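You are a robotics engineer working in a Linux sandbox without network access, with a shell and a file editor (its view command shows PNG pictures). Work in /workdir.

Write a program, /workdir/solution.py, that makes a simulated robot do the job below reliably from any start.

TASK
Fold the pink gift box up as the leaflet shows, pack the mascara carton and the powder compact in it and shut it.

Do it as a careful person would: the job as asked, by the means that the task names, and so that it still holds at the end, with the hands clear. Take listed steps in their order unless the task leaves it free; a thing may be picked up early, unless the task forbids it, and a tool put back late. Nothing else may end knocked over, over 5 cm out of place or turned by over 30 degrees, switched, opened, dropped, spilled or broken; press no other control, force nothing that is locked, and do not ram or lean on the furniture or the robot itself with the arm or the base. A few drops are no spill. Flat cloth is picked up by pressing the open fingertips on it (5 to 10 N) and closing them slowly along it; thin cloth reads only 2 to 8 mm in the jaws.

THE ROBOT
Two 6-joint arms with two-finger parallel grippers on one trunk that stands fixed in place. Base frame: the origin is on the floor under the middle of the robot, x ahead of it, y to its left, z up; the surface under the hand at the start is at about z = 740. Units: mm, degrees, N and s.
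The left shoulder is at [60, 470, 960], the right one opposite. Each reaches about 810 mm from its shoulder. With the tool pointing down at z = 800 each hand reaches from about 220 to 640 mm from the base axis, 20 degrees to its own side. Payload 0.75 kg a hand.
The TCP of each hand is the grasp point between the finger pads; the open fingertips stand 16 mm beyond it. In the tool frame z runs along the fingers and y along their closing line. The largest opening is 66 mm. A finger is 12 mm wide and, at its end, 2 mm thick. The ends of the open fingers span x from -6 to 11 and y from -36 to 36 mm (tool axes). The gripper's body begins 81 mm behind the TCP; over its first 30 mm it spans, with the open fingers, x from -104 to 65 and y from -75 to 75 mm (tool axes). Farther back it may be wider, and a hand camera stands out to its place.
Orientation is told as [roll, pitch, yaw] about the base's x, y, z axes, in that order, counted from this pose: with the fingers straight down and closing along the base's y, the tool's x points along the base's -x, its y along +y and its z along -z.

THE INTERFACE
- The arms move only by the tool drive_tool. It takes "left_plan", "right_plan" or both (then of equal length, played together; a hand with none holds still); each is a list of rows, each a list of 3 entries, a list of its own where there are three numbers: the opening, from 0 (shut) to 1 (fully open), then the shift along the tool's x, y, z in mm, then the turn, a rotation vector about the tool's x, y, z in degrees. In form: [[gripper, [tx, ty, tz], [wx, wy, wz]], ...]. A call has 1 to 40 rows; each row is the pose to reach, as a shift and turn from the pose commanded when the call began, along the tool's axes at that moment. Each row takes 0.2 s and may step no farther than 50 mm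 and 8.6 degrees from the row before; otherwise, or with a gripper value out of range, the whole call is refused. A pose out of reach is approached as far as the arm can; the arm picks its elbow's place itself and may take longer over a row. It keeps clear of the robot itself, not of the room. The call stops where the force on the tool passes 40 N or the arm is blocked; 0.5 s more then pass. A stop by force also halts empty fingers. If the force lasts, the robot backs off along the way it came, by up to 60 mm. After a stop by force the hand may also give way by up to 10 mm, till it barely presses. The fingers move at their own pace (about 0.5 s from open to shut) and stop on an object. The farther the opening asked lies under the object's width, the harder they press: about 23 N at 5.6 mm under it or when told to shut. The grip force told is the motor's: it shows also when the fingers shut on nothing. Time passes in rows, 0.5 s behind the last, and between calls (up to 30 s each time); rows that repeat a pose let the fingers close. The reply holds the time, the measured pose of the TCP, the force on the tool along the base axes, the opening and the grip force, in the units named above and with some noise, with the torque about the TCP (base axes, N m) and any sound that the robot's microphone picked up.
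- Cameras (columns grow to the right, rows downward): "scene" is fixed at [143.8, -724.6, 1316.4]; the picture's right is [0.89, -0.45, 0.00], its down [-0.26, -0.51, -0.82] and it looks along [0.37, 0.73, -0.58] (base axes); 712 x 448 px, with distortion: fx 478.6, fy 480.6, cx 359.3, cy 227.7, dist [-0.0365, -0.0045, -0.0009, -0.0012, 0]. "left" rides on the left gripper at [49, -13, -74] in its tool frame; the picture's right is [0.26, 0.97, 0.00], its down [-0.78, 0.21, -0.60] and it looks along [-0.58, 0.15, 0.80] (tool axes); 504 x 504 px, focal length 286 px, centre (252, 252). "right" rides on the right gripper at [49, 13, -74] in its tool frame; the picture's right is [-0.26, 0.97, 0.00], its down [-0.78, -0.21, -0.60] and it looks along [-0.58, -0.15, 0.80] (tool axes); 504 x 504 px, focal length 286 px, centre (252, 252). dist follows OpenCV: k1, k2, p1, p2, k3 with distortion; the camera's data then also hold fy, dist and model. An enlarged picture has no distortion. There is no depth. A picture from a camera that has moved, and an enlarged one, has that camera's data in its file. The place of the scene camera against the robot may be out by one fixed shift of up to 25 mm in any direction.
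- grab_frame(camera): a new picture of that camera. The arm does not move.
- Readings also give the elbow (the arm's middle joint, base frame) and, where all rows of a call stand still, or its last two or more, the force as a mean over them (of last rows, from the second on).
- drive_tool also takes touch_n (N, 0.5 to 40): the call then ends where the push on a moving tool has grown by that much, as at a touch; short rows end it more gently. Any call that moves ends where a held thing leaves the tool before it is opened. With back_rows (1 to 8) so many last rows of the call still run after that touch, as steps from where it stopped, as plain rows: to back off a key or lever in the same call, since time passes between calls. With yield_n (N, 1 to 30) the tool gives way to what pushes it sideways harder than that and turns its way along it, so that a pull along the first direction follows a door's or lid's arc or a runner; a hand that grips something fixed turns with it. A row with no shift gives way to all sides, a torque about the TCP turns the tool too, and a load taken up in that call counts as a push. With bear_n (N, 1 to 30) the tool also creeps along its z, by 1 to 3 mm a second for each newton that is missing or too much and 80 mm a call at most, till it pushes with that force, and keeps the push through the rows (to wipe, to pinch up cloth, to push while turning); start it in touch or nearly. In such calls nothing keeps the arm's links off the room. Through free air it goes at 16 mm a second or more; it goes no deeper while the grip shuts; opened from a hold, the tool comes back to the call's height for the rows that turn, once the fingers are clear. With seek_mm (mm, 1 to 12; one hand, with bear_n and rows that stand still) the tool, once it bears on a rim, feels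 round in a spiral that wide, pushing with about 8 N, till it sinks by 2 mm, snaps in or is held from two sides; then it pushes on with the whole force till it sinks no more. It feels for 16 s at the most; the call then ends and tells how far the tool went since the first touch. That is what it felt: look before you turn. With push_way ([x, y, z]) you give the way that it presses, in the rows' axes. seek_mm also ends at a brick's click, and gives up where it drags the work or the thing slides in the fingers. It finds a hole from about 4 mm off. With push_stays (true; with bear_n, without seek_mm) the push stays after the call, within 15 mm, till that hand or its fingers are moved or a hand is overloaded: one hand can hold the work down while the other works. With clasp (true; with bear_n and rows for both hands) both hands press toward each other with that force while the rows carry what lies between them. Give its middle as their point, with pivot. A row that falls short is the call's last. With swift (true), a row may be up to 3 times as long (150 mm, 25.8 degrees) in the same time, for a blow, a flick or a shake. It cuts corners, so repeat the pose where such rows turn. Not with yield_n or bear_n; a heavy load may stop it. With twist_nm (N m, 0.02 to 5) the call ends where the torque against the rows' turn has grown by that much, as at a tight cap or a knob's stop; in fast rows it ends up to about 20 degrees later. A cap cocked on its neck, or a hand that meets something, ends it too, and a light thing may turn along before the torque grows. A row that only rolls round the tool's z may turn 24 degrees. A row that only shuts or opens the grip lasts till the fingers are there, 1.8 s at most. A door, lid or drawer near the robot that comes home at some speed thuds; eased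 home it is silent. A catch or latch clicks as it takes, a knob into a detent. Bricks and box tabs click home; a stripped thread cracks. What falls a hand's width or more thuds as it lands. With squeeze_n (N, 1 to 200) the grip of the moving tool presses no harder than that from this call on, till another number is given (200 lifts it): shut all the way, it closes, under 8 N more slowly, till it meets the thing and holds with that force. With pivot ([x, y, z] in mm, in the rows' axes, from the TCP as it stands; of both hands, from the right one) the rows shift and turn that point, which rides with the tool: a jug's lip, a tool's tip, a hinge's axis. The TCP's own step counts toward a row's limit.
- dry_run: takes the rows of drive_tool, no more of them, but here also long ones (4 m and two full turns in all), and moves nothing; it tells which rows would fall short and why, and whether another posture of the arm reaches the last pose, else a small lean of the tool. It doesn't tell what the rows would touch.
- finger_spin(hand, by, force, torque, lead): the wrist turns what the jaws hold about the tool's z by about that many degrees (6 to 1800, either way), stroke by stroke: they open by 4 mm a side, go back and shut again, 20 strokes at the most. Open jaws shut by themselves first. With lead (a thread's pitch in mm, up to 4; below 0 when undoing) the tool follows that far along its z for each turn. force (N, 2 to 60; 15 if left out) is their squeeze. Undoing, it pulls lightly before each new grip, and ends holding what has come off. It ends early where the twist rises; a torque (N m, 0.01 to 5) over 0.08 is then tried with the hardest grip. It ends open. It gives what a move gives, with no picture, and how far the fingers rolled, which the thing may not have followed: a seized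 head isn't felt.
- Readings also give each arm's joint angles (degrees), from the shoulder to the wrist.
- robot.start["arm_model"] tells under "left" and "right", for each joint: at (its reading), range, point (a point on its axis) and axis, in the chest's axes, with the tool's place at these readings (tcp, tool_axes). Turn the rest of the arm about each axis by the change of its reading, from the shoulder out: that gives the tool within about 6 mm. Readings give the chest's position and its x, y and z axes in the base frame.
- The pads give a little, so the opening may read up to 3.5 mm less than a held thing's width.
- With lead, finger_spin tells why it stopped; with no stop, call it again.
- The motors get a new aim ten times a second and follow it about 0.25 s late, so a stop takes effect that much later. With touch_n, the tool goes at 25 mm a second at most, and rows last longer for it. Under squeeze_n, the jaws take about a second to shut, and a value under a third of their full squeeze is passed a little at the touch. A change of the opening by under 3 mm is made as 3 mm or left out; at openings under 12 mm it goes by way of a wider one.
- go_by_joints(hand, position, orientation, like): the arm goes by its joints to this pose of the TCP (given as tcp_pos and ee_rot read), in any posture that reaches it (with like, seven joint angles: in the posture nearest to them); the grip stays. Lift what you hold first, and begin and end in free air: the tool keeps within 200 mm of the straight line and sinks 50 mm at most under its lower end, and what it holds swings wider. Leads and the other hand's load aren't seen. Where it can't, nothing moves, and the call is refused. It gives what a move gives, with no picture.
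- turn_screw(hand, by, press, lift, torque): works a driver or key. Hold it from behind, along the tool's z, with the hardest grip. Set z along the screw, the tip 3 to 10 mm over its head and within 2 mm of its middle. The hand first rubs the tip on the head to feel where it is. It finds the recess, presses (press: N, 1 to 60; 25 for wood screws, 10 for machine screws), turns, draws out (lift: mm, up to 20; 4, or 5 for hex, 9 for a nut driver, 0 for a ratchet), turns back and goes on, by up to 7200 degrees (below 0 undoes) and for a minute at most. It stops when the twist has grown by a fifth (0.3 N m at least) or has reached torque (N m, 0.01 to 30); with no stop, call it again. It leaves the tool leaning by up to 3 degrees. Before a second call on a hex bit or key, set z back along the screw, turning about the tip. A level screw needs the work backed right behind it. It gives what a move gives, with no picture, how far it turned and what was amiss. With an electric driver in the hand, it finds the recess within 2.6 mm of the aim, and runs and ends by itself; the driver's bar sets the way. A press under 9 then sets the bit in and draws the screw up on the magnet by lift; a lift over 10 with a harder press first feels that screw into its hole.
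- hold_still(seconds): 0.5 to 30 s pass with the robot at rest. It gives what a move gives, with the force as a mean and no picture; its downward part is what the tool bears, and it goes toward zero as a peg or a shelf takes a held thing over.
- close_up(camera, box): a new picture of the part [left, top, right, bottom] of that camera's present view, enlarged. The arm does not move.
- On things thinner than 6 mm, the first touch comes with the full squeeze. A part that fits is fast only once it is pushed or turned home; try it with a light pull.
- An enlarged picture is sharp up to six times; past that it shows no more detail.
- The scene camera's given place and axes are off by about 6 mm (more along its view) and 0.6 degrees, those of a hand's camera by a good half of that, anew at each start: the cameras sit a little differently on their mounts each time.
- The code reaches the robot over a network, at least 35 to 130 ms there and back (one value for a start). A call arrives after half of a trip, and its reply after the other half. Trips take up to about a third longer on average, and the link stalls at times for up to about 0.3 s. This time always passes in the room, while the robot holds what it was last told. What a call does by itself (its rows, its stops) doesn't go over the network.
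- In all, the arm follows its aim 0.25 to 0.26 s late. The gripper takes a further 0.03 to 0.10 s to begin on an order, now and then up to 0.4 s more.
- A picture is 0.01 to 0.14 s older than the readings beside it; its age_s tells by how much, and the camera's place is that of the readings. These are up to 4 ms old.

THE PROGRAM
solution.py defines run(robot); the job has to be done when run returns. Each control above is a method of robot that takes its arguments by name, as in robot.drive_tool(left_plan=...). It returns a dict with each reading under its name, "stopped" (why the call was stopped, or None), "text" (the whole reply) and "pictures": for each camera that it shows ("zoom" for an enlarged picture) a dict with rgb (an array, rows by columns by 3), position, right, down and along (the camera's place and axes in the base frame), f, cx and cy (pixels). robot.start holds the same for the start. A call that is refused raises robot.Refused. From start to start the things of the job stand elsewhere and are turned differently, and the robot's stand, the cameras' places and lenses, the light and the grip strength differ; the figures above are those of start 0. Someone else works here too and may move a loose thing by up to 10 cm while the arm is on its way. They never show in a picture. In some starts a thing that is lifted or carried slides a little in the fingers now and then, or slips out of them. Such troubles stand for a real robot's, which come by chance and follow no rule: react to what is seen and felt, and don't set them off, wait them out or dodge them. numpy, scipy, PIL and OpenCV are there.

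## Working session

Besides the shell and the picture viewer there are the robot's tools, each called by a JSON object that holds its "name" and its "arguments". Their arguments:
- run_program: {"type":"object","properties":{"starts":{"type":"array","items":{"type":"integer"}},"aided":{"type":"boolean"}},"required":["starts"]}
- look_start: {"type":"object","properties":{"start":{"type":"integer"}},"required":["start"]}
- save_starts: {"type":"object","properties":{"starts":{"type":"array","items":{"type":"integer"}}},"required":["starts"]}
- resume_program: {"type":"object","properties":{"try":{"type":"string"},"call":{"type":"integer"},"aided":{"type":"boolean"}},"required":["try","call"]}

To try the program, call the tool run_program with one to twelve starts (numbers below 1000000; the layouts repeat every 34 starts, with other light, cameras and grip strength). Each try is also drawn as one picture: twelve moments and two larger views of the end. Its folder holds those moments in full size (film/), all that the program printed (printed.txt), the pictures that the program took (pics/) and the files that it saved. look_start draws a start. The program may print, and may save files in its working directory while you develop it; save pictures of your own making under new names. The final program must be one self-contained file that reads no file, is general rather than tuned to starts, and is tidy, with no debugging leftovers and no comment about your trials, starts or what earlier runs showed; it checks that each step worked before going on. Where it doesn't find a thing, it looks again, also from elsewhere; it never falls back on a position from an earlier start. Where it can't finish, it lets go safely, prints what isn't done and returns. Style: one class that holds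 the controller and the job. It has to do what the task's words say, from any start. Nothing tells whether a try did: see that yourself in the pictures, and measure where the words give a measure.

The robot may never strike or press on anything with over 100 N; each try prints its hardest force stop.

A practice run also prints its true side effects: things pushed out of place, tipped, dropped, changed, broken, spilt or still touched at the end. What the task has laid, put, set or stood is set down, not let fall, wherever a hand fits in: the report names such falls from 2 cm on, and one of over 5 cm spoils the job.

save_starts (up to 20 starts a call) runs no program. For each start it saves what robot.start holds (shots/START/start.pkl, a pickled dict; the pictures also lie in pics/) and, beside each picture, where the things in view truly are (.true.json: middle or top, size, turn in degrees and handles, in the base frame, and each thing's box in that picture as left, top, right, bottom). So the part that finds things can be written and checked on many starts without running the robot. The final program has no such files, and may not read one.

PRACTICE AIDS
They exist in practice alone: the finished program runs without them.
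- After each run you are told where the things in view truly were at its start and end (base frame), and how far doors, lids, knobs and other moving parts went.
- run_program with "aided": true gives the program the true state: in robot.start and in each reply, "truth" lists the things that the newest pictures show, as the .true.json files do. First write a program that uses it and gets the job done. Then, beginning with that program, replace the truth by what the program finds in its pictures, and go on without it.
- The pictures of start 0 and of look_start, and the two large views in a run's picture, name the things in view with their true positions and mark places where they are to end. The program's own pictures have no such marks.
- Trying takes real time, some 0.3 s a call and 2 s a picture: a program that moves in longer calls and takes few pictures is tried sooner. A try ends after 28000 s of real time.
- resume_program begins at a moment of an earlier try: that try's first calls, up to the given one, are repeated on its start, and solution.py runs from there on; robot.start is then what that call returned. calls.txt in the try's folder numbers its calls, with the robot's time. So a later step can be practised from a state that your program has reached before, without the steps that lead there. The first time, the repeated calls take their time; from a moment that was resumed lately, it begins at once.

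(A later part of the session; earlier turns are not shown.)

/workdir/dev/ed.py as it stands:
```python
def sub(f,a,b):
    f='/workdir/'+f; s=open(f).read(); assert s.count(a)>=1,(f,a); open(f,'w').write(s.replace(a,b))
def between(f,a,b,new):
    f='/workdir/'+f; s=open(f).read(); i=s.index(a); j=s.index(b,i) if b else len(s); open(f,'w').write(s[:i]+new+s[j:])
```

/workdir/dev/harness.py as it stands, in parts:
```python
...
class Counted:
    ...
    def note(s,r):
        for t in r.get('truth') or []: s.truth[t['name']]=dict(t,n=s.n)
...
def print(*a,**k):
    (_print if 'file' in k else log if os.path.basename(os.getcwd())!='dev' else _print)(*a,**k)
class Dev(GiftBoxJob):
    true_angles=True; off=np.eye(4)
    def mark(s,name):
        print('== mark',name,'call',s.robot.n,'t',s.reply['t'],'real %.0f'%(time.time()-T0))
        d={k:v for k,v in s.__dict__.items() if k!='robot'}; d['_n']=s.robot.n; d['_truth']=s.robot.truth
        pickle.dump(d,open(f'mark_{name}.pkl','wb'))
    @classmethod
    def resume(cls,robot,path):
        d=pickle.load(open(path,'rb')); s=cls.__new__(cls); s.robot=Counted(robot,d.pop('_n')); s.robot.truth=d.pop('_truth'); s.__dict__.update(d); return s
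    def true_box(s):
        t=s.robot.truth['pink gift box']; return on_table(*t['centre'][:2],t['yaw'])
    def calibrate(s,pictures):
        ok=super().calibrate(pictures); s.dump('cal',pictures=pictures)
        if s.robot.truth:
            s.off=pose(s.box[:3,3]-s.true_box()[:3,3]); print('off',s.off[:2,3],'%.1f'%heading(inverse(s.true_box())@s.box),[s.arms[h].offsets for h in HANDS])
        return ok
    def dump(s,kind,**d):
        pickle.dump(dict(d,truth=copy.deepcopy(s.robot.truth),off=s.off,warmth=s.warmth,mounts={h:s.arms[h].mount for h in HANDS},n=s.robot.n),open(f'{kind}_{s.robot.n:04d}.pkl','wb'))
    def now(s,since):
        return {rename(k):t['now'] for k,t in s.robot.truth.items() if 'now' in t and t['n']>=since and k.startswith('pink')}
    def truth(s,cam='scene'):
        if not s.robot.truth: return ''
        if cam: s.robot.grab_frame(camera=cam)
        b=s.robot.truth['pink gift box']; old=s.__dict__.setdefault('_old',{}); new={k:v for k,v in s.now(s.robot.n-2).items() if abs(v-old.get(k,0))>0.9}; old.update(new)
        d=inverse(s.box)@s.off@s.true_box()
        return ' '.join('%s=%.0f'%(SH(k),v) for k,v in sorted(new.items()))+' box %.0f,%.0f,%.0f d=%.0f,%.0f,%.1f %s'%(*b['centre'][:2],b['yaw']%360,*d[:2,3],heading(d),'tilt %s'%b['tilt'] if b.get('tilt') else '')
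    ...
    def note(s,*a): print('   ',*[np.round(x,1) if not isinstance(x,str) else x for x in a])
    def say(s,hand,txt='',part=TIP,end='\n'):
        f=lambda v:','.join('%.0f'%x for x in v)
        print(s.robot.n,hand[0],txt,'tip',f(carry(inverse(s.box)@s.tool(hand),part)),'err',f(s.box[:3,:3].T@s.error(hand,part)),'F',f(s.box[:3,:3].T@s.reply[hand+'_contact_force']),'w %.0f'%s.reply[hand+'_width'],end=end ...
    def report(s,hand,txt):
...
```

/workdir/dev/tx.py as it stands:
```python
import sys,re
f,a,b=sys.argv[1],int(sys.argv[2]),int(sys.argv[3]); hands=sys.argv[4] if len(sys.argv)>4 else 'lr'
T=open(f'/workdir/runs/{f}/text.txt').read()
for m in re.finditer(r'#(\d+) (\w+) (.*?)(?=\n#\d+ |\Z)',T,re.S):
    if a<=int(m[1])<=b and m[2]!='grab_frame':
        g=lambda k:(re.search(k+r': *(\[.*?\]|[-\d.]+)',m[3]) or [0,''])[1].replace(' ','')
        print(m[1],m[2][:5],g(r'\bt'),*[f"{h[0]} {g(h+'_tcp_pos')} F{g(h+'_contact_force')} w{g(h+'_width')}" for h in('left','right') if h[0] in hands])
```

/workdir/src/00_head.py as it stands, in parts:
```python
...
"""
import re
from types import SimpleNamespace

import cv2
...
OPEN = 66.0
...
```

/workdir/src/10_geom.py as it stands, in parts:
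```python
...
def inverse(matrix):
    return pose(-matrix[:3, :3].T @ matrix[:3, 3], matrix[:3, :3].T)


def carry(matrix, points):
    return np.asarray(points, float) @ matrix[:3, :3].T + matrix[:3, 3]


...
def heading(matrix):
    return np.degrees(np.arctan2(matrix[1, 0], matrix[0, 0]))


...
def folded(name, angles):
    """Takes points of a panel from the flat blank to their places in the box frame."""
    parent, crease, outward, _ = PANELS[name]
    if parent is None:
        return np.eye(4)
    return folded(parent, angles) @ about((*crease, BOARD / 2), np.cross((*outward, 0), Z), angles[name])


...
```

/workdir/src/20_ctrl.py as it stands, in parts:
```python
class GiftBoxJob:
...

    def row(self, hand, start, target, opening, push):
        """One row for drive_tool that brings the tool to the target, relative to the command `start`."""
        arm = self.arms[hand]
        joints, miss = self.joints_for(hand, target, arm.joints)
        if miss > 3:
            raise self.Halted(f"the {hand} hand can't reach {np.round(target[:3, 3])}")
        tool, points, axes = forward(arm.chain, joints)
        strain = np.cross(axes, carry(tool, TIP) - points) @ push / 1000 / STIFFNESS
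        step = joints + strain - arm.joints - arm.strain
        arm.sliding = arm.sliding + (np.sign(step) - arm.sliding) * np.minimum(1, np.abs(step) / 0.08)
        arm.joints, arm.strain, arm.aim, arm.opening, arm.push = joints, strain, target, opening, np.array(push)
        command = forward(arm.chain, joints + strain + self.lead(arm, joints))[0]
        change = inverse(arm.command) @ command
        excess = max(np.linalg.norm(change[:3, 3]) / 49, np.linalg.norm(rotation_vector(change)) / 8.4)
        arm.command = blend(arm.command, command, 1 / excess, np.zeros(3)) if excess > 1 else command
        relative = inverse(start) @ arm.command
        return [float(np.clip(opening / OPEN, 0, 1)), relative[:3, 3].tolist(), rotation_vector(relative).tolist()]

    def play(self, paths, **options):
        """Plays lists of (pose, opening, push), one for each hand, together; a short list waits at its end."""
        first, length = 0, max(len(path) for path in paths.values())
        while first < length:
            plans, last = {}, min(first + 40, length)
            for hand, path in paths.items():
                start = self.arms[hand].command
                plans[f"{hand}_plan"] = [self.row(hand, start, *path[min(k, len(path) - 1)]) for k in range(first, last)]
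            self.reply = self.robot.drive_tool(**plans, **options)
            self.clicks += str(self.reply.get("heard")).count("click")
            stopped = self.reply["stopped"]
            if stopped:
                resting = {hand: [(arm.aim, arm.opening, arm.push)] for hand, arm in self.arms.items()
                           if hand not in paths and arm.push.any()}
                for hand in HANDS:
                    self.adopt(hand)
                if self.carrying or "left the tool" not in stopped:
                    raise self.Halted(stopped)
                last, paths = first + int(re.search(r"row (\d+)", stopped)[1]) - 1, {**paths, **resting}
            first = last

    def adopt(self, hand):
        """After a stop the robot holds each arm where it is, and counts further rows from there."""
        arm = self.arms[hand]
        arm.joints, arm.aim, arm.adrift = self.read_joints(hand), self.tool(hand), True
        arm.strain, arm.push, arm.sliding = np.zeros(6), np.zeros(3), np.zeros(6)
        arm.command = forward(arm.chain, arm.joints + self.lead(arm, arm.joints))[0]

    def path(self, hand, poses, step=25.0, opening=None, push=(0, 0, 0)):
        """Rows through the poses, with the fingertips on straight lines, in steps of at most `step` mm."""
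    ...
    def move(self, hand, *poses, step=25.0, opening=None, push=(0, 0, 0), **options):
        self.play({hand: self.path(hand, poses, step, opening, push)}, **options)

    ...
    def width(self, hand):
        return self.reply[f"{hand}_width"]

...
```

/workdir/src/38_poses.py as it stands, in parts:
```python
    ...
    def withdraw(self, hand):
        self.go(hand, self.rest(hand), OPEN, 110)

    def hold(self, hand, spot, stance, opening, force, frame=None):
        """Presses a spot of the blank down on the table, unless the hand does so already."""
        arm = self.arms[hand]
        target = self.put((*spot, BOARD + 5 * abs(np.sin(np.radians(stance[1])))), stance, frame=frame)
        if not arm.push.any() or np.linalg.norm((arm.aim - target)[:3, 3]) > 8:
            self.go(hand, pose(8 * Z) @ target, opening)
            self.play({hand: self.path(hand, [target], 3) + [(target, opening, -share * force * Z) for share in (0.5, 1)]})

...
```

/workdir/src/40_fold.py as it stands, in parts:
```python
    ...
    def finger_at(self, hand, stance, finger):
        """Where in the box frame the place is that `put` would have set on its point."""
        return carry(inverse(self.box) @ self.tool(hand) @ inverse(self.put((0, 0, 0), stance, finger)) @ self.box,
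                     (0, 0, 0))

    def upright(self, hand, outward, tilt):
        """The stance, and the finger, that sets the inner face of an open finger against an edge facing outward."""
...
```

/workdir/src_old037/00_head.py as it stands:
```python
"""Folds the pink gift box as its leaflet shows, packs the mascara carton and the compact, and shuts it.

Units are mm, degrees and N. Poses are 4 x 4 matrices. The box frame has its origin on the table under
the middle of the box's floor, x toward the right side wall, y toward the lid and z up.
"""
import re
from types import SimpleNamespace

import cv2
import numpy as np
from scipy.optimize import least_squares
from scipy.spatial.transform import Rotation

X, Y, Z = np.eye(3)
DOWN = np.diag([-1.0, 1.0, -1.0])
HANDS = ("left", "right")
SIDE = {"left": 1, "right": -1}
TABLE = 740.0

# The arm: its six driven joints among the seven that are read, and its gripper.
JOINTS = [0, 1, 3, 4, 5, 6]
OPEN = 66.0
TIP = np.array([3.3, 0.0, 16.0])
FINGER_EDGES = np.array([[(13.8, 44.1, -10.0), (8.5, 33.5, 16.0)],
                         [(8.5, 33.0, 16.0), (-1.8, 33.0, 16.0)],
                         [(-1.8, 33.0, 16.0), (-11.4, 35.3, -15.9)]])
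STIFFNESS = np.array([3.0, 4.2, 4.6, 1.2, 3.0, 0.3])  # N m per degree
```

{"name": "resume_program", "arguments": {"try": "040_start23", "call": 31, "aided": true}}

```text
start 23: the program crashed; ended at 135 s after 73 calls; force stops 0; side effects: none; picture: runs/041_start23/film.png
truly, at the start (base frame, mm): pink gift box middle [453.0, -105.0, 741.0], turned 124.0 degrees; mascara carton middle [627.0, 163.0, 749.0], turned -5.0 degrees; pink gift box inside top [451.0, -106.0, 743.0], turned 124.0 degrees; powder compact middle [348.0, 150.0, 749.0], turned -143.0 degrees; pink gift box left back ear middle [437.0, -247.0, 741.0], turned to 0.0 degrees (shut 90.0, open 0.0); pink gift box back wall middle [375.0, -158.0, 741.0], turned to -0.0 degrees (shut 90.0, open 0.0); pink gift box left side middle [514.0, -196.0, 741.0], turned to -0.0 degrees (shut 90.0, open 0.0); pink gift box left lid wing middle [353.0, -290.0, 741.0], turned to 0.0 degrees (shut 90.0, open 0.0); pink gift box lid middle [301.0, -207.0, 741.0], turned to -0.0 degrees (shut 90.0, open 0.0); pink gift box left front ear middle [590.0, -144.0, 741.0], turned to -0.0 degrees (shut 90.0, open 0.0); pink gift box right back ear middle [315.0, -66.0, 741.0], turned to 0.0 degrees (shut 90.0, open 0.0); pink gift box front wall middle [531.0, -52.0, 741.0], turned to -0.0 degrees (shut 90.0, open 0.0); pink gift box lid flap middle [231.0, -254.0, 741.0], turned to 0.0 degrees (shut 90.0, open 0.0); pink gift box right lid wing middle [244.0, -128.0, 741.0], turned to 0.0 degrees (shut 90.0, open 0.0); pink gift box right side middle [392.0, -14.0, 741.0], turned to -0.0 degrees (shut 90.0, open 0.0); pink gift box wall top middle [557.0, -35.0, 741.0], turned to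 -0.0 degrees (shut 90.0, open 0.0)
truly, at the end (base frame, mm): pink gift box middle [404.0, -114.0, 742.0], turned 121.0 degrees; mascara carton middle [627.0, 163.0, 749.0], turned -5.0 degrees; pink gift box inside top [403.0, -114.0, 743.0], turned 121.0 degrees; powder compact middle [348.0, 150.0, 749.0], turned -143.0 degrees; pink gift box back wall middle [324.0, -163.0, 742.0], turned to 0.0 degrees (shut 90.0, open 0.0); pink gift box left side middle [461.0, -207.0, 742.0], turned to 0.0 degrees (shut 90.0, open 0.0); pink gift box right side middle [347.0, -20.0, 742.0], turned to 0.0 degrees (shut 90.0, open 0.0); pink gift box left back ear middle [382.0, -255.0, 742.0], turned to 0.0 degrees (shut 90.0, open 0.0); pink gift box right back ear middle [268.0, -68.0, 742.0], turned to 0.0 degrees (shut 90.0, open 0.0); pink gift box front wall middle [485.0, -65.0, 742.0], turned to 0.1 degrees (shut 90.0, open 0.0); pink gift box lid middle [247.0, -209.0, 742.0], turned to -0.0 degrees (shut 90.0, open 0.0); pink gift box wall top middle [511.0, -48.0, 742.0], turned to -0.0 degrees (shut 90.0, open 0.0); pink gift box left front ear middle [540.0, -159.0, 742.0], turned to 0.0 degrees (shut 90.0, open 0.0); pink gift box right front ear middle [427.0, 28.0, 742.0], turned to 0.0 degrees (shut 90.0, open 0.0); pink gift box left lid wing middle [296.0, -294.0, 742.0], turned to 0.0 degrees (shut 90.0, open 0.0); pink gift box right lid wing middle [194.0, -127.0, 742.0], turned to 0.0 degrees (shut 90.0, open 0.0)
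truly, parts that move: pink gift box left back ear turns from 90 (shut) to 0 (open) degrees: 0 at the start, 0 to 0 on the way, 0 at the end; pink gift box back wall turns from 90 (shut) to 0 (open) degrees: -0 at the start, -0 to -0 on the way, 0 at the end; pink gift box left side turns from 90 (shut) to 0 (open) degrees: -0 at the start, -0 to -0 on the way, 0 at the end; pink gift box left lid wing turns from 90 (shut) to 0 (open) degrees: 0 at the start, 0 to 0 on the way, 0 at the end; pink gift box lid turns from 90 (shut) to 0 (open) degrees: -0 at the start, -0 to -0 on the way, -0 at the end; pink gift box left front ear turns from 90 (shut) to 0 (open) degrees: -0 at the start, -0 to -0 on the way, 0 at the end; pink gift box right back ear turns from 90 (shut) to 0 (open) degrees: 0 at the start, 0 to 0 on the way, 0 at the end; pink gift box front wall turns from 90 (shut) to 0 (open) degrees: -0 at the start, -0 to 0.1 on the way, 0.1 at the end
Traceback (most recent call last):
  File "solution.py", line 21, in run
    test('roll closed 13',(90,0,25),0,13,(40,0),6)
    ~~~~^^^^^^^^^^^^^^^^^^^^^^^^^^^^^^^^^^^^^^^^^^
  File "solution.py", line 8, in test
    j.hold('right',p[:2],stance,opening,force,on_table(0,0,0)); a=j.arms['right'].aim; t0=j.tool('right')
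    ~~~~~~^^^^^^^^^^^^^^^^^^^^^^^^^^^^^^^^^^^^^^^^^^^^^^^^^^^^
  File "job", line 847, in hold
  File "job", line 835, in go
  File "job", line 471, in swing
harness.GiftBoxJob.Halted: the right hand can't reach [ 371. -128.  830.]
```

```bash
cd /workdir; cat runs/041*/log.txt; sed -n '/156 see/,/244 see/p' runs/040_start22/log.txt | grep '^ ' | paste - -; for s in 22 26 12 31; do echo $s; grep -B2 'see . \(fs\|ns\|wt\)~' runs/040_start$s/log.txt | grep -A2 edge | grep -v '^--' | paste - - - | tr -s ' ' | cut -c1-120; done
```

```text
lean closed 13 fast hand [-42.2  -0.5] blank [-40.   1.] -0.0 [8.6, 2.4, 7.7]
lean closed 13 slow hand [37.2 -0.4] blank [36.7 -1.6] -1.0 [-11.5, -3.2, 15.7]
lean closed 13 y hand [ 1.  35.7] blank [ 2. 36.] -0.0 [-4.9, -10.0, 16.1]
lean closed 13 -y hand [ -3.7 -41.4] blank [ -4.3 -39.6] -1.0 [4.5, 7.1, 6.2]
lean closed 6 hand [-42.7  -1.8] blank [-39.   0.] -0.0 [7.2, 2.7, 2.0]
upright closed 13 hand [41.  1.] blank [40.7  0.4] -1.0 [-11.3, -4.8, 16.9]
upright open 13 hand [-41.9  -1.9] blank [-39.  -1.] 0.0 [8.4, 4.7, 5.9]
lean open 13 hand [35.4  2.3] blank [30.3  1.6] 1.0 [-12.3, -2.7, 15.8]
lean closed 22 hand [-38.1  -5. ] blank [-37.3  -4.6] -1.0 [10.5, 0.5, 13.6]
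    edge 0.6 [-2.5  0.6  0.8]	    top [-8.4  4.3 -3. ]
    edge 0.5 [-1.4  0.6  0.7]	    top [-7.2  2.7 -1.9]
    edge 0.6 [-5.   2.3  0.7]	    top [-8.8  5.2 -3.4]
    edge 0.7 [-2.8  0.7  1. ]	    top [-7.   4.1 -2.4]
    edge 0.8 [-4.6  1.3  1. ]	    top [-8.7  4.6 -2.7]
    edge 0.6 [-1.1 -0.5  1.2]	    top [-4.7  2.  -1.8]
    edge 0.8 [-6.   2.9  1.3]	    top [-3.2  3.  -5.1]
22
 edge -0.5 [ 1.7 2. -0.2]	 top [ 0.6 3.7 -4.5]	102 see r fs~12 | fs=12 box 380,-76,179 d=-0,-0,-0.5 
 edge 0.7 [-1.1 0.4 0.5]	 top [-6.3 3.4 -2.4]	156 see r ns~0 | box 397,-79,180 d=-0,1,0.0 
 edge 0.6 [-2.5 0.6 0.8]	 top [-8.4 4.3 -3. ]	167 see r ns~2 | box 398,-78,181 d=0,0,0.6 
 edge 0.5 [-1.4 0.6 0.7]	 top [-7.2 2.7 -1.9]	178 see r ns~0 | box 399,-78,181 d=-1,0,0.2 
 edge 0.6 [-5. 2.3 0.7]	 top [-8.8 5.2 -3.4]	189 see r ns~1 | box 401,-77,182 d=-0,-0,0.0 
 edge 0.7 [-2.8 0.7 1. ]	 top [-7. 4.1 -2.4]	200 see r ns~0 | box 402,-77,183 d=0,0,0.2 
 edge 0.8 [-4.6 1.3 1. ]	 top [-8.7 4.6 -2.7]	211 see r ns~4 | box 405,-76,184 d=-0,1,0.0 
 edge 0.6 [-1.1 -0.5 1.2]	 top [-4.7 2. -1.8]	222 see r ns~2 | box 405,-76,184 d=0,1,-0.4 
 edge 0.8 [-6. 2.9 1.3]	 top [-3.2 3. -5.1]	233 see r ns~23 | ns=12 box 409,-75,186 d=-2,3,-0.6 
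 edge 0.5 [0.6 2. 2.3]	 top [ 1. -7. -6.3]	334 see l wt~15 | iw=4 wt=10 box 386,-40,181 d=2,4,-0.2 
26
 edge 0.0 [ 0.5 1.1 -0.2]	 top [ 1.9 5.5 -8.3]	187 see r fs~9 | fs=8 box 389,-85,176 d=-1,0,-0.3 
 edge -1.1 [-2.2 0.9 -0.4]	 top [-6.9 4.8 -2.8]	227 see r ns~-5 | box 398,-80,178 d=-1,-2,-0.2 
 edge -1.2 [-2. 1.4 -0.7]	 top [-7.2 4.9 -4. ]	238 see r ns~1 | ns=2 box 399,-80,178 d=-0,-1,-0.4 
 edge -0.9 [-1.3 1. -0.6]	 top [-0. 1.1 -4. ]	249 see r ns~20 | ns=14 box 399,-80,178 d=-1,-1,-0.6 
 edge 0.1 [-0.2 1.2 0.7]	 top [ 0.2 -7.4 -7. ]	336 see l wt~16 | iw=6 wt=9 box 390,-44,179 d=1,2,-0.8 
12
 edge -1.0 [ 0.9 2.1 -1. ]	 top [-0.2 4.7 -6. ]	247 see r fs~11 | fs=11 box 397,-82,180 d=1,-0,-0.6 
 edge 0.2 [-1.6 0.7 0.7]	 top [ 1.4 1.5 -5.1]	357 see r ns~24 | ns=10 box 399,-80,180 d=-2,1,-0.6 
 edge -0.4 [0.1 1.2 0.2]	 top [-0.2 -4.7 -5.4]	444 see l wt~17 | iw=4 wt=12 box 391,-45,180 d=1,2,-0.0 
31
 edge -0.7 [ 0.5 0.2 -0.2]	 top [ 10.8 -3.6 -11.9]	102 see r fs~9 | fs=6 box 401,-77,178 d=-0,2,-0.5 
 edge -0.4 [ 1.3 1.2 -0.4]	 top [ 2.6 1.7 -5.8]	113 see r fs~14 | fs=16 box 401,-77,178 d=-2,1,-0.5 
 edge -3.1 [-0.8 1. -3.2]	 top [-0.4 1.9 -4.3]	134 see r ns~15 | ns=14 box 401,-77,178 d=-2,2,-0.5 
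 edge -0.2 [0.8 0.7 1. ]	 top [ 6.1 -0.4 -7.7]	220 see l wt~1 | wt=2 box 390,-45,179 d=-2,2,0.2 
 edge -0.4 [0.6 2.4 0.8]	 top [ 1.5 -7.3 -8.3]	231 see l wt~13 | iw=3 wt=11 box 390,-45,179 d=-2,2,0.4 
```

```bash
cd /workdir; grep -n "" runs/040_start22/calls.txt | sed -n '142,157p' | cut -c1-110; python3 dev/tx.py 040_start22 146 155 ; ls runs/040_start22/*.pkl | xargs -n1 basename | tr '\n' ' '
```

```text
142:142 256.4 s grab_frame
143:143 258.4 s drive_tool
144:144 262.6 s drive_tool
145:145 264.1 s drive_tool
146:146 265.7 s drive_tool
147:147 269.5 s drive_tool
148:148 271.1 s drive_tool
149:149 272.2 s drive_tool
150:150 273.5 s drive_tool
151:151 274.3 s drive_tool
152:152 275.0 s drive_tool
153:153 277.2 s drive_tool
154:154 278.8 s drive_tool
155:155 278.8 s grab_frame
156:156 279.0 s grab_frame
157:157 280.0 s drive_tool
146 drive 265.7 l [395.3,-16.6,754.6] F[10.4,-10.8,23.8] w19.5 r [305.0,-279.9,1018.2] F[1.7,-0.2,-3.0] w66.0
147 drive 269.5 l [395.3,-16.5,754.5] F[9.3,-10.4,25.8] w19.5 r [287.2,-128.7,835.6] F[-3.9,-5.3,2.1] w66.0
148 drive 271.1 l [395.3,-16.5,754.5] F[8.6,-9.5,26.3] w19.5 r [285.6,-128.3,766.4] F[1.5,1.6,3.5] w66.0
149 drive 272.2 l [395.3,-16.5,754.5] F[10.7,-11.4,24.7] w19.5 r [285.3,-128.5,760.1] F[2.1,2.8,14.9] w66.0
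150 drive 273.5 l [395.3,-16.5,754.5] F[8.9,-9.3,26.3] w19.5 r [290.1,-128.5,759.8] F[-5.9,-7.5,7.4] w66.0
151 drive 274.3 l [395.3,-16.4,754.5] F[8.3,-9.5,25.4] w19.5 r [290.9,-128.3,759.9] F[-5.1,-1.6,-2.9] w66.0
152 drive 275.0 l [395.6,-16.1,754.4] F[8.0,-8.6,26.9] w19.5 r [291.9,-128.6,759.9] F[-7.7,-0.5,-3.9] w66.0
153 drive 277.2 l [395.6,-16.1,754.4] F[6.8,-5.6,29.2] w19.5 r [309.1,-132.7,792.8] F[-0.1,0.0,-4.9] w66.0
154 drive 278.8 l [395.6,-16.1,754.4] F[8.2,-7.8,30.1] w19.5 r [281.6,-129.3,804.9] F[5.1,5.3,-3.7] w66.0
cal_0031.pkl cal_0089.pkl mark_fold_ears.pkl mark_fold_front.pkl mark_fold_sides.pkl mark_lay_out.pkl mark_mapped.pkl mark_rolled.pkl mark_wall.pkl see_0045.pkl see_0059.pkl see_0102.pkl see_0113.pkl see_0128.pkl see_0142.pkl see_0156.pkl see_0167.pkl see_0178.pkl see_0189.pkl see_0200.pkl see_0211.pkl see_0222.pkl see_0233.pkl see_0244.pkl see_0259.pkl see_0273.pkl see_0287.pkl see_0297.pkl see_0313.pkl see_0323.pkl see_0334.pkl see_0344.pkl see_0373.pkl see_0391.pkl see_0402.pkl see_0413.pkl see_0424.pkl thing_0031.pkl 
```

```bash
cd /workdir; python3 - <<'EOF'
import sys; sys.path.insert(0,'dev')
from ed import *
sub('dev/harness.py',"    def true_box(s):",'''    @classmethod
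    def rejoin(cls,robot,path,n):
        s=cls.resume(robot,path); s.robot.n=n; s.reply=robot.start; s.robot.note(robot.start)
        for h in HANDS: s.adopt(h); s.arms[h].opening=s.width(h); s.arms[h].watching=False
        for c in CAMERAS: s.robot.grab_frame(camera=c)
        s.box=s.off@s.true_box(); s.angles.update(s.now(n)); return s
    def true_box(s):''')
EOF
cat > dev/lifttest.py <<'EOF'
from harness import *
def trial(self,hand,hinge,spot,force,tilt=5,rise=14,rows=4,down=(2,4,6),keep=0,pull=0,lean=0):
    self.truth(); self.box=self.off@self.true_box()
    outward = np.array([*PANELS[hinge][2], 0])
    edge, inward = np.array([*spot, 0]), -self.way(*outward)
    stance, finger = self.upright(hand, outward, tilt); stance=(stance[0],lean,stance[2])
    def at(point): return self.put(point, stance, finger)
    F=lambda:'F%.0f,%.0f'%(-np.dot(self.reply[hand+'_contact_force'],inward),self.reply[hand+'_contact_force'][2])
    P=lambda:(lambda p:'%.1f,%.1f'%(p@outward,p[2]))(self.finger_at(hand,stance,finger)-edge)
    if np.linalg.norm((self.arms[hand].aim-at(edge))[:3,3])>40: self.go(hand, at(edge + 5 * outward + 6 * Z), OPEN)
    else: self.move(hand,at(edge + 5 * outward + 6 * Z),step=5)
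    r = self.path(hand, [at(edge + 5 * outward)], 3)
    self.play({hand: r + [(r[-1][0], OPEN, -3 * Z)]})
    table = self.finger_at(hand, stance, finger)[2]; t=[P(),F()]
    self.play({hand: [(at(edge + away * outward + table * Z), OPEN, -2 * Z) for away in (3, 1, -1)]})
    for d in down:
        self.play({hand: [(at(edge - outward + table * Z), OPEN, 3 * inward - d * Z)]})
        if self.finger_at(hand, stance, finger)[2] < table + 1: break
    self.play({hand: [(at(edge - outward + table * Z), OPEN, force * inward-keep*Z)]}); t+=['|',P(),F()]
    folds = [folded(hinge, {**self.angles, hinge: raised}) for raised in np.linspace(0, rise, rows+1)[1:]]
    self.play({hand: [(at(carry(fold, edge)), OPEN, force * inward+pull*Z) for fold in folds]}); t+=['|',P(),F()]
    self.robot.grab_frame(camera=hand); a=self.now(self.robot.n).get(hinge,-1)
    b=inverse(self.box)@self.off@self.true_box()
    self.move(hand, at(carry(folds[-1], edge + 8 * outward)), step=6)
    print(dict(f=force,tilt=tilt,rows=rows,keep=keep,lean=lean),*t,'ANGLE %.0f'%a,'moved',b[:2,3],'%.1f'%heading(b))
EOF
cat > solution.py <<'EOF'
import sys; sys.path.insert(0,'/workdir/dev')
from lifttest import *
def run(robot):
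    j=Dev.rejoin(robot,'/workdir/runs/040_start22/mark_lay_out.pkl',142)
    j.withdraw('right'); j.hold('left',(0, -50), (90, -32, 0), 20.0, 25)
    for k in (dict(force=9),dict(force=9,tilt=0),dict(force=9,tilt=12),dict(force=9,tilt=20),dict(force=9,rows=1),dict(force=9,rows=12),dict(force=9,tilt=-4),
              dict(force=5),dict(force=5,tilt=12),dict(force=13,keep=4),dict(force=13,tilt=12,keep=4),dict(force=13,tilt=20,keep=4),dict(force=9,lean=15),dict(force=9,lean=-15)):
        try: trial(j,'right','near side',(136.4,50),**k)
        except j.Halted as e: print(k,e)
EOF
```

```text
(no output)
```

{"name": "resume_program", "arguments": {"try": "040_start22", "call": 142, "aided": true}}

```text
start 22: the program ran to its end; ended at 379 s after 139 calls; force stops 0; side effects: giftbox is still touched; picture: runs/042_start22/film.png
truly, at the start (base frame, mm): pink gift box middle [246.0, 44.0, 741.0], turned -173.0 degrees; mascara carton middle [479.0, 247.0, 749.0], turned 98.0 degrees; pink gift box inside top [246.0, 43.0, 743.0], turned -173.0 degrees; powder compact middle [334.0, 294.0, 749.0], turned -16.0 degrees; pink gift box back wall middle [257.0, -49.0, 741.0], turned to -0.0 degrees (shut 90.0, open 0.0); pink gift box left side middle [354.0, 57.0, 741.0], turned to -0.0 degrees (shut 90.0, open 0.0); pink gift box left back ear middle [365.0, -35.0, 741.0], turned to 0.0 degrees (shut 90.0, open 0.0); pink gift box front wall middle [235.0, 138.0, 741.0], turned to -0.0 degrees (shut 90.0, open 0.0); pink gift box left front ear middle [343.0, 149.0, 741.0], turned to -0.0 degrees (shut 90.0, open 0.0); pink gift box lid middle [267.0, -138.0, 741.0], turned to -0.0 degrees (shut 90.0, open 0.0); pink gift box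 right back ear middle [149.0, -60.0, 741.0], turned to 0.0 degrees (shut 90.0, open 0.0); pink gift box wall top middle [231.0, 169.0, 741.0], turned to -0.0 degrees (shut 90.0, open 0.0); pink gift box left lid wing middle [364.0, -129.0, 741.0], turned to 0.0 degrees (shut 90.0, open 0.0); yellow square bead middle [356.0, 460.0, 752.0], turned -90.0 degrees; pink square bead middle [406.0, 460.0, 752.0], turned -90.0 degrees; charm ring middle [406.0, 510.0, 762.0], turned -90.0 degrees
truly, at the end (base frame, mm): pink gift box middle [397.0, -79.0, 741.0], turned -180.0 degrees; mascara carton middle [479.0, 247.0, 749.0], turned 98.0 degrees; pink gift box inside top [397.0, -80.0, 743.0], turned -180.0 degrees; powder compact middle [334.0, 294.0, 749.0], turned -16.0 degrees; pink gift box front wall middle [397.0, 16.0, 742.0], turned to 0.0 degrees (shut 90.0, open 0.0); pink gift box wall top middle [397.0, 47.0, 742.0], turned to -0.0 degrees (shut 90.0, open 0.0); pink gift box right back ear middle [289.0, -172.0, 742.0], turned to 0.0 degrees (shut 90.0, open 0.0); pink gift box right side middle [288.0, -79.0, 742.0], turned to 0.0 degrees (shut 90.0, open 0.0); pink gift box inner wall middle [397.0, 77.0, 742.0], turned to -0.0 degrees (shut 90.0, open 0.0); pink gift box left front ear middle [485.0, 14.0, 768.0], turned to 0.0 degrees (shut 90.0, open 0.0); pink gift box left side middle [486.0, -78.0, 768.0], turned to 76.2 degrees (shut 90.0, open 0.0); pink gift box right front ear middle [288.0, 14.0, 742.0], turned to 0.0 degrees (shut 90.0, open 0.0); pink gift box back wall middle [398.0, -173.0, 741.0], turned to -0.0 degrees (shut 90.0, open 0.0); pink gift box right lid wing middle [301.0, -265.0, 742.0], turned to 0.1 degrees (shut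 90.0, open 0.0); pink gift box lid middle [398.0, -262.0, 741.0], turned to -0.0 degrees (shut 90.0, open 0.0); pink gift box left back ear middle [486.0, -171.0, 768.0], turned to 0.0 degrees (shut 90.0, open 0.0)
truly, parts that move: pink gift box back wall turns from 90 (shut) to 0 (open) degrees: -0 at the start, -0 to -0 on the way, -0 at the end; pink gift box left side turns from 90 (shut) to 0 (open) degrees: -0 at the start, -0 to 132 on the way, 76.2 at the end; pink gift box left back ear turns from 90 (shut) to 0 (open) degrees: 0 at the start, 0 to 0 on the way, 0 at the end; pink gift box front wall turns from 90 (shut) to 0 (open) degrees: -0 at the start, -0 to -0 on the way, 0 at the end; pink gift box left front ear turns from 90 (shut) to 0 (open) degrees: -0 at the start, -0 to -0 on the way, 0 at the end; pink gift box lid turns from 90 (shut) to 0 (open) degrees: -0 at the start, -0 to -0 on the way, -0 at the end; pink gift box right back ear turns from 90 (shut) to 0 (open) degrees: 0 at the start, 0 to 0 on the way, 0 at the end; pink gift box wall top turns from 90 (shut) to 0 (open) degrees: -0 at the start, -0 to -0 on the way, -0 at the end
```

```bash
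cd /workdir; cat runs/042*/log.txt
```

```text
{'f': 9, 'tilt': 5, 'rows': 4, 'keep': 0, 'lean': 0} 5.6,0.7 F-0,13 | -0.9,0.9 F11,-3 | -1.8,11.7 F9,-7 ANGLE 12 moved [0. 0.] 0.0
{'f': 9, 'tilt': 0, 'rows': 4, 'keep': 0, 'lean': 0} 3.2,2.8 F-1,11 | -13.0,5.7 F-0,-2 | -13.2,16.1 F1,-4 ANGLE -0 moved [0. 0.] 0.0
{'f': 9, 'tilt': 12, 'rows': 4, 'keep': 0, 'lean': 0} 6.3,0.8 F1,19 | -1.5,1.2 F10,-4 | -2.5,12.5 F9,-6 ANGLE 12 moved [-1.  0.] 0.0
{'force': 9, 'tilt': 20} the right hand can't reach [ 281. -133.  772.]
{'f': 9, 'tilt': 5, 'rows': 1, 'keep': 0, 'lean': 0} 4.2,15.5 F-0,3 | -15.8,35.2 F1,-4 | -18.1,35.0 F-1,2 ANGLE 0 moved [0. 0.] 0.0
{'f': 9, 'tilt': 5, 'rows': 12, 'keep': 0, 'lean': 0} 4.1,15.9 F-1,3 | -15.1,36.1 F0,-4 | -15.1,34.0 F-1,-4 ANGLE 0 moved [0. 0.] 0.0
{'f': 9, 'tilt': -4, 'rows': 4, 'keep': 0, 'lean': 0} 4.4,15.8 F-1,3 | -17.3,34.9 F1,-3 | -17.3,33.4 F1,-4 ANGLE 0 moved [0. 0.] 0.0
{'f': 5, 'tilt': 5, 'rows': 4, 'keep': 0, 'lean': 0} 5.2,15.7 F-1,2 | -11.8,34.6 F0,-4 | -11.4,33.0 F1,-4 ANGLE 0 moved [0. 0.] 0.0
{'f': 5, 'tilt': 12, 'rows': 4, 'keep': 0, 'lean': 0} 5.7,15.2 F-0,2 | -10.4,33.8 F1,-3 | -9.6,32.1 F0,-5 ANGLE 0 moved [0. 0.] 0.0
{'f': 13, 'tilt': 5, 'rows': 4, 'keep': 4, 'lean': 0} 4.2,15.6 F-1,3 | -19.6,32.2 F1,-5 | -21.0,34.1 F0,-5 ANGLE 0 moved [1. 0.] 0.0
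{'f': 13, 'tilt': 12, 'rows': 4, 'keep': 4, 'lean': 0} 5.4,15.0 F-1,1 | -16.2,31.1 F0,-3 | -19.6,33.9 F1,-5 ANGLE 0 moved [0. 0.] 0.0
{'force': 13, 'tilt': 20, 'keep': 4} the right hand can't reach [ 280. -133.  772.]
{'f': 9, 'tilt': 5, 'rows': 4, 'keep': 0, 'lean': 15} 1.2,33.6 F1,1 | -25.2,67.9 F1,-4 | -23.6,57.0 F4,-2 ANGLE 0 moved [0. 0.] 0.0
{'f': 9, 'tilt': 5, 'rows': 4, 'keep': 0, 'lean': -15} 1.4,34.2 F-1,2 | -21.4,69.8 F-0,-4 | -21.5,54.3 F3,-4 ANGLE 0 moved [0. 0.] 0.0
```

```bash
cd /workdir; python3 - <<'EOF'
import sys; sys.path.insert(0,'dev')
from ed import *
sub('src/20_ctrl.py','''            plans, last = {}, min(first + 40, length)
            for hand, path in paths.items():
                start = self.arms[hand].command
                plans[f"{hand}_plan"] = [self.row(hand, start, *path[min(k, len(path) - 1)]) for k in range(first, last)]
            self.reply = self.robot.drive_tool(**plans, **options)
''','''            arms, last = {hand: copy(self.arms[hand]) for hand in paths}, min(first + 40, length)
            plans = {f"{hand}_plan": [self.row(hand, arms[hand], *path[min(k, len(path) - 1)])
                                      for k in range(first, last)] for hand, path in paths.items()}
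            self.reply = self.robot.drive_tool(**plans, **options)
            for hand, arm in arms.items():
                vars(self.arms[hand]).update(vars(arm))
''')
sub('src/20_ctrl.py','''    def row(self, hand, start, target, opening, push):
        """One row for drive_tool that brings the tool to the target, relative to the command `start`."""
        arm = self.arms[hand]
''','''    def row(self, hand, arm, target, opening, push):
        """One row for drive_tool that brings the tool to the target; `arm` is the arm's state as the plan has it."""
''')
sub('src/20_ctrl.py',"relative = inverse(start) @ arm.command","relative = inverse(self.arms[hand].command) @ arm.command")
sub('src/00_head.py',"import re\n","import re\nfrom copy import copy\n")
sub('dev/lifttest.py','''    folds = [folded(hinge, {**self.angles, hinge: raised}) for raised in np.linspace(0, rise, rows+1)[1:]]
    self.play({hand: [(at(carry(fold, edge)), OPEN, force * inward+pull*Z) for fold in folds]}); t+=['|',P(),F()]
    self.robot.grab_frame(camera=hand); a=self.now(self.robot.n).get(hinge,-1)
''','''    for lo in range(0,rise,step):
        folds = [folded(hinge, {**self.angles, hinge: raised}) for raised in np.linspace(lo, lo+step, rows+1)[1:]]
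        self.play({hand: [(at(carry(fold, edge)), OPEN, -force*self.way(*(fold[:3, :3] @ outward)) if radial else force * inward+pull*Z) for fold in folds]}); t+=['|',P(),F()]
        self.robot.grab_frame(camera=hand); a=self.now(self.robot.n).get(hinge,-1); t+=['A%.0f'%a]
        if a<2 and lo: break
''')
sub('dev/lifttest.py',"lean=0):","lean=0,step=7,radial=False):")
sub('dev/lifttest.py',"    print(dict(f=force,tilt=tilt,rows=rows,keep=keep,lean=lean),*t,'ANGLE %.0f'%a,","    self.robot.grab_frame(camera=hand); a=self.now(self.robot.n).get(hinge,-1)\n    print(hinge,f'f{force} t{tilt} rows{rows} rad{radial}',*t,'REST %.0f'%a,")
sub('dev/lifttest.py',"'%.1f'%heading(b))","'%.1f'%heading(b)); return a")
EOF
cat > solution.py <<'EOF'
import sys; sys.path.insert(0,'/workdir/dev')
from lifttest import *
def run(robot):
    j=Dev.rejoin(robot,'/workdir/runs/040_start22/mark_lay_out.pkl',142)
    j.withdraw('right'); j.hold('left',(0, -50), (90, -32, 0), 20.0, 25)
    for k in (dict(force=9,radial=True,rows=1,step=5,rise=20),dict(force=9,radial=True,rows=4,step=20,rise=20),dict(force=9,rows=4,step=20,rise=20),dict(force=5,rows=4,step=5,rise=20),
              dict(force=9,radial=True,rows=2,rise=40,step=10),dict(force=9,rows=2,rise=40,step=10),dict(force=9,rows=4,rise=40,step=5)):
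        if trial(j,'right','near side',(136.4,50),**k)>6: break
EOF
```

```text
(no output)
```

{"name": "resume_program", "arguments": {"try": "040_start22", "call": 142, "aided": true}}

```text
start 22: the program ran to its end; ended at 320 s after 78 calls; force stops 0; side effects: giftbox is still touched; picture: runs/043_start22/film.png
truly, at the start (base frame, mm): pink gift box middle [246.0, 44.0, 741.0], turned -173.0 degrees; mascara carton middle [479.0, 247.0, 749.0], turned 98.0 degrees; pink gift box inside top [246.0, 43.0, 743.0], turned -173.0 degrees; powder compact middle [334.0, 294.0, 749.0], turned -16.0 degrees; pink gift box back wall middle [257.0, -49.0, 741.0], turned to -0.0 degrees (shut 90.0, open 0.0); pink gift box left side middle [354.0, 57.0, 741.0], turned to -0.0 degrees (shut 90.0, open 0.0); pink gift box left back ear middle [365.0, -35.0, 741.0], turned to 0.0 degrees (shut 90.0, open 0.0); pink gift box front wall middle [235.0, 138.0, 741.0], turned to -0.0 degrees (shut 90.0, open 0.0); pink gift box left front ear middle [343.0, 149.0, 741.0], turned to -0.0 degrees (shut 90.0, open 0.0); pink gift box lid middle [267.0, -138.0, 741.0], turned to -0.0 degrees (shut 90.0, open 0.0); pink gift box right back ear middle [149.0, -60.0, 741.0], turned to 0.0 degrees (shut 90.0, open 0.0); pink gift box wall top middle [231.0, 169.0, 741.0], turned to -0.0 degrees (shut 90.0, open 0.0); pink gift box left lid wing middle [364.0, -129.0, 741.0], turned to 0.0 degrees (shut 90.0, open 0.0); yellow square bead middle [356.0, 460.0, 752.0], turned -90.0 degrees; pink square bead middle [406.0, 460.0, 752.0], turned -90.0 degrees; charm ring middle [406.0, 510.0, 762.0], turned -90.0 degrees
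truly, at the end (base frame, mm): pink gift box middle [400.0, -77.0, 741.0], turned -178.0 degrees; mascara carton middle [479.0, 247.0, 749.0], turned 98.0 degrees; pink gift box inside top [400.0, -79.0, 743.0], turned -178.0 degrees; powder compact middle [334.0, 294.0, 749.0], turned -16.0 degrees; pink gift box front wall middle [397.0, 17.0, 742.0], turned to 0.0 degrees (shut 90.0, open 0.0); pink gift box wall top middle [396.0, 48.0, 742.0], turned to -0.0 degrees (shut 90.0, open 0.0); pink gift box right back ear middle [294.0, -173.0, 748.0], turned to 0.0 degrees (shut 90.0, open 0.0); pink gift box right side middle [291.0, -80.0, 748.0], turned to 13.2 degrees (shut 90.0, open 0.0); pink gift box left front ear middle [485.0, 18.0, 768.0], turned to 0.0 degrees (shut 90.0, open 0.0); pink gift box inner wall middle [395.0, 78.0, 742.0], turned to -0.0 degrees (shut 90.0, open 0.0); pink gift box left side middle [488.0, -75.0, 768.0], turned to 76.2 degrees (shut 90.0, open 0.0); pink gift box right front ear middle [289.0, 12.0, 748.0], turned to 0.0 degrees (shut 90.0, open 0.0); pink gift box back wall middle [402.0, -171.0, 741.0], turned to -0.0 degrees (shut 90.0, open 0.0); pink gift box right lid wing middle [308.0, -266.0, 742.0], turned to 0.1 degrees (shut 90.0, open 0.0); pink gift box lid middle [405.0, -260.0, 742.0], turned to 0.0 degrees (shut 90.0, open 0.0); pink gift box left back ear middle [490.0, -167.0, 768.0], turned to 0.0 degrees (shut 90.0, open 0.0)
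truly, parts that move: pink gift box back wall turns from 90 (shut) to 0 (open) degrees: -0 at the start, -0 to -0 on the way, -0 at the end; pink gift box left side turns from 90 (shut) to 0 (open) degrees: -0 at the start, -0 to 76.2 on the way, 76.2 at the end; pink gift box left back ear turns from 90 (shut) to 0 (open) degrees: 0 at the start, 0 to 0 on the way, 0 at the end; pink gift box front wall turns from 90 (shut) to 0 (open) degrees: -0 at the start, -0 to -0 on the way, 0 at the end; pink gift box left front ear turns from 90 (shut) to 0 (open) degrees: -0 at the start, -0 to -0 on the way, 0 at the end; pink gift box lid turns from 90 (shut) to 0 (open) degrees: -0 at the start, -0 to -0 on the way, 0 at the end; pink gift box right back ear turns from 90 (shut) to 0 (open) degrees: 0 at the start, 0 to 0 on the way, 0 at the end; pink gift box wall top turns from 90 (shut) to 0 (open) degrees: -0 at the start, -0 to -0 on the way, -0 at the end
```

```bash
cd /workdir; cat runs/043*/log.txt
```

```text
near side f9 t5 rows1 radTrue 6.4,0.6 F-1,16 | -1.3,0.5 F13,-2 | -1.2,2.8 F2,-6 A3 | -1.4,7.6 F6,-6 A7 | -2.1,10.6 F7,-5 A10 | -3.0,14.9 F8,-7 A15 REST 0 moved [ 0. -1.] 0.0
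near side f9 t5 rows4 radTrue 6.5,0.8 F1,13 | -1.6,1.5 F11,-3 | -10.7,19.0 F-0,-3 A0 REST 0 moved [-1.  0.] 1.0
near side f9 t5 rows4 radFalse 4.0,0.7 F-1,12 | -1.5,0.9 F11,-4 | -4.1,17.5 F8,-7 A18 REST 2 moved [-1.  0.] 0.0
near side f5 t5 rows4 radFalse 5.5,0.6 F-1,12 | -0.6,1.5 F8,-4 | -0.7,4.4 F1,-6 A6 | -1.2,8.3 F3,-6 A9 | -1.7,12.2 F5,-7 A13 | -2.8,16.5 F5,-7 A18 REST 3 moved [-0. -1.] 0.0
near side f9 t5 rows2 radTrue 5.8,0.6 F-1,11 | -1.7,1.2 F12,-2 | -2.6,7.2 F5,-6 A10 | -4.3,15.3 F8,-6 A18 | -7.8,24.3 F5,-6 A29 | -12.1,31.2 F4,-6 A37 REST 13 moved [-1.  0.] 1.0
```

```bash
cd /workdir; for s in 26 12 31; do echo "--- $s"; sed -n '/mark fold_ears/,/mark fold_front/p' runs/040_start$s/log.txt | grep -v '^ \|^Trace' | cut -c1-170; done; echo; ls runs/037_start31 | head -30 | tr '\n' ' '; grep -l "rock\|pinch" runs/03*/printed.txt
```

```text
--- 26
== mark fold_ears call 325 t 618.9 real 544
336 see l wt~16 | iw=6 wt=9 box 390,-44,179 d=1,2,-0.8 
340 l wall up tip -2,-46,57 err -2,-3,-1 F 7,-10,3 w 50 | fw=87 iw=8 nfe=88 wt=12 box 390,-44,179 d=1,2,-0.8 
346 see l fw~48 wt~13 | fw=47 nfe=88 box 390,-44,179 d=0,-0,-0.6 
== mark wall call 346 t 652.0 real 580
352 r pressed tip -0,39,37 err -0,5,0 F 1,3,23 w 24 | fbe=82 fs=92 nbe=83 nfe=88 ns=92 box 390,-45,179 d=0,1,-0.6 
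358 l over tip -1,-41,41 err -1,2,6 F 1,-1,6 w 58 | fw=90 iw=28 nfe=90 wt=70 box 390,-45,179 d=0,1,-0.6 
STOP 360 stopped in row 11 (left hand): the held thing left the tool; the commanded pose is now the measured one
361 l down tip -1,-55,16 err -1,1,1 F 5,-8,4 w 24 | iw=90 wt=71 box 390,-45,179 d=0,1,-0.6 
363 l pinch tip -1,-61,19 err -1,-5,-5 F -1,-4,-4 w 8 | bw=2 fbe=84 iw=111 nbe=85 wt=69 box 390,-46,179 d=0,2,-0.6 tilt 2
375 see r nbe~78 fbe~73 | bw=0 fbe=82 nbe=82 ns=78 box 389,-32,179 d=-6,1,-2.0 
== mark rolled call 375 t 696.2 real 629
379 l top tip -0,-51,67 err -0,6,8 F -10,13,34 w 0 | ffe=94 fs=78 fw=53 iw=72 nfe=91 wt=38 box 389,-33,179 d=-0,1,-0.0 
== mark fold_front call 382 t 711.1 real 642
--- 12
== mark fold_ears call 433 t 880.7 real 780
444 see l wt~17 | iw=4 wt=12 box 391,-45,180 d=1,2,-0.0 
448 l wall up tip -5,-46,62 err -5,-4,4 F 5,-10,3 w 50 | ffe=107 fw=32 iw=14 nfe=108 wt=113 box 391,-45,180 d=1,2,-0.0 
454 see l fw~48 wt~12 | ffe=88 fw=11 iw=7 nfe=87 wt=66 box 391,-45,180 d=1,16,-0.0 
458 l wall up tip -3,-45,61 err -3,-2,4 F 7,-10,3 w 50 | ffe=100 fw=27 iw=13 nfe=100 wt=118 box 391,-45,180 d=0,0,0.0 
464 see l fw~34 wt~226 | ffe=88 fw=12 iw=7 nfe=87 wt=69 box 391,-45,180 d=0,2,0.0 
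468 l wall up tip -2,-46,61 err -2,-3,4 F 5,-9,3 w 50 | ffe=100 fw=28 iw=12 nfe=100 wt=117 box 391,-45,180 d=0,2,0.0 
474 see l fw~48 wt~160 | ffe=88 fw=11 iw=7 nfe=87 wt=69 box 391,-45,180 d=2,26,0.4 
478 l wall up tip -3,-45,60 err -3,-2,2 F 6,-10,3 w 50 | ffe=102 fw=27 iw=12 nfe=102 wt=119 box 391,-45,180 d=0,0,0.0 
484 see l fw~42 wt~221 | ffe=88 fw=11 iw=7 nfe=87 wt=69 box 391,-45,180 d=1,4,-0.2 
488 l wall up tip -4,-46,65 err -4,-3,7 F 8,-14,9 w 51 | ffe=134 fs=77 fw=49 iw=8 nfe=133 ns=79 wt=108 box 391,-45,180 d=1,4,-0.2 
494 see l fw~41 wt~213 | ffe=88 fs=74 fw=19 iw=7 nfe=87 ns=76 wt=70 box 391,-46,180 d=5,8,-0.2 
498 l wall up tip -3,-42,71 err -3,1,13 F 7,-10,10 w 49 | ffe=133 fs=81 fw=83 iw=2 nfe=131 ns=82 wt=89 box 392,-46,179 d=-1,0,-1.0 
504 see l fw~48 wt~69 | ffe=88 fs=75 fw=36 iw=7 nfe=87 ns=77 wt=70 box 392,-46,179 d=1,12,-0.8 
== mark wall call 504 t 1016.8 real 927
510 r pressed tip -0,39,36 err -0,4,-1 F 4,5,25 w 24 | fbe=83 fs=92 nbe=81 nfe=88 ns=92 box 391,-48,180 d=1,2,1.0 
516 l over tip -1,-39,43 err -1,4,7 F -1,2,6 w 55 | fw=-0 iw=14 nfe=87 wt=135 box 391,-48,180 d=1,2,1.0 
518 l down tip -1,-56,18 err -1,0,3 F 7,-11,2 w 26 | fw=13 iw=7 wt=77 box 391,-48,180 d=1,2,1.0 
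520 l pinch tip 0,-55,28 err 0,-0,4 F 0,-0,-4 w 0 |  box 391,-48,180 d=1,2,1.0 
530 see r nbe~78 fbe~41 | fs=77 ns=78 box 391,-48,180 d=-6,-1,-1.2 
== mark rolled call 530 t 1056.9 real 959
534 l top tip 13,-77,20 err 13,-20,-39 F -0,0,3 w 0 | wt=73 box 391,-48,180 d=0,0,0.0 
541 r pressed tip 1,38,36 err 1,4,-1 F -0,2,28 w 24 | fbe=78 fs=92 nbe=77 ns=92 box 391,-48,180 d=0,0,0.0 
548 l over tip 2,-44,36 err 2,-1,1 F 0,0,2 w 56 | nfe=88 wt=70 box 391,-48,180 d=0,0,0.0 
550 l down tip -0,-56,18 err -0,0,3 F 9,-11,2 w 25 |  box 391,-48,180 d=0,0,0.0 
552 l pinch tip 1,-55,24 err 1,1,-0 F -0,-1,-4 w 0 |  box 391,-48,180 d=0,0,0.0 
562 see r nbe~78 fbe~74 | fs=77 nfe=87 ns=78 box 391,-48,180 d=-7,-0,-1.6 
== mark rolled call 562 t 1113.2 real 1000
566 l top tip 14,-76,20 err 14,-19,-39 F -0,-0,2 w 0 |  box 391,-48,180 d=0,0,0.0 
harness.GiftBoxJob.Stuck: the inner wall's tabs aren't in their slots

--- 31
== mark fold_ears call 210 t 395.4 real 378
220 see l wt~1 | wt=2 box 390,-45,179 d=-2,2,0.2 
231 see l wt~13 | iw=3 wt=11 box 390,-45,179 d=-2,2,0.4 
235 l wall up tip -2,-46,58 err -2,-4,-0 F 5,-9,3 w 50 | fw=87 iw=4 wt=13 box 390,-45,179 d=-2,2,0.4 
241 see l fw~48 wt~13 | fw=47 box 390,-45,179 d=1,-2,-0.8 
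== mark wall call 241 t 440.3 real 431
247 r pressed tip 0,39,38 err 0,4,0 F 3,4,24 w 24 | fbe=82 fs=92 nbe=81 ns=90 box 390,-47,179 d=1,0,-0.8 
253 l over tip -3,-43,43 err -3,1,7 F -3,-1,7 w 56 | fw=90 iw=25 nfe=90 wt=71 box 390,-47,179 d=1,0,-0.8 
255 l down tip -3,-55,21 err -3,1,6 F 6,-9,3 w 24 | fbe=83 iw=86 wt=72 box 390,-48,179 d=1,1,-0.8 
257 l pinch tip -2,-60,24 err -2,-4,-0 F -3,-1,-3 w 9 | bw=2 fbe=85 iw=111 nbe=84 wt=69 box 391,-49,180 d=-0,2,0.2 tilt 2
267 see r nbe~78 fbe~106 | bw=0 fbe=78 fs=76 iw=61 nbe=80 nfe=87 ns=78 box 391,-43,180 d=-6,1,-1.0 
== mark rolled call 267 t 480.2 real 471
271 l top tip -1,-52,68 err -1,5,9 F -9,12,32 w 0 | ffe=91 fw=53 iw=74 wt=36 box 391,-43,179 d=0,0,-1.0 
278 r pressed tip 2,37,36 err 2,3,-1 F 2,3,25 w 25 | fbe=74 ffe=88 fs=91 fw=50 iw=69 nbe=76 nfe=89 ns=92 wt=38 box 390,-43,180 d=1,0,0.0 
STOP 285 stopped in row 12 (left hand): the force on the tool passed its limit at 47 N (the readings are from after the stop); the commanded pose is now the measured one
the inner wall's tabs aren't in their slots: stopped in row 12 (left hand): the force on the tool passed its limit at 47 N (the readings are from after the stop); the com
296 see r  | fbe=85 ffe=90 fs=76 iw=61 nbe=80 nfe=88 ns=78 box 398,-53,173 d=0,2,-0.4 
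harness.GiftBoxJob.Stuck: the inner wall's tabs aren't in their slots


calls.txt film film.png lag.pkl mark_flap.pkl mark_over.pkl mark_packed.pkl mark_raised.pkl mark_shut.pkl mark_tucked.pkl pics printed.txt solution.py text.txt runs/030_start31/printed.txt
runs/031_start31/printed.txt
runs/032_start31/printed.txt
```

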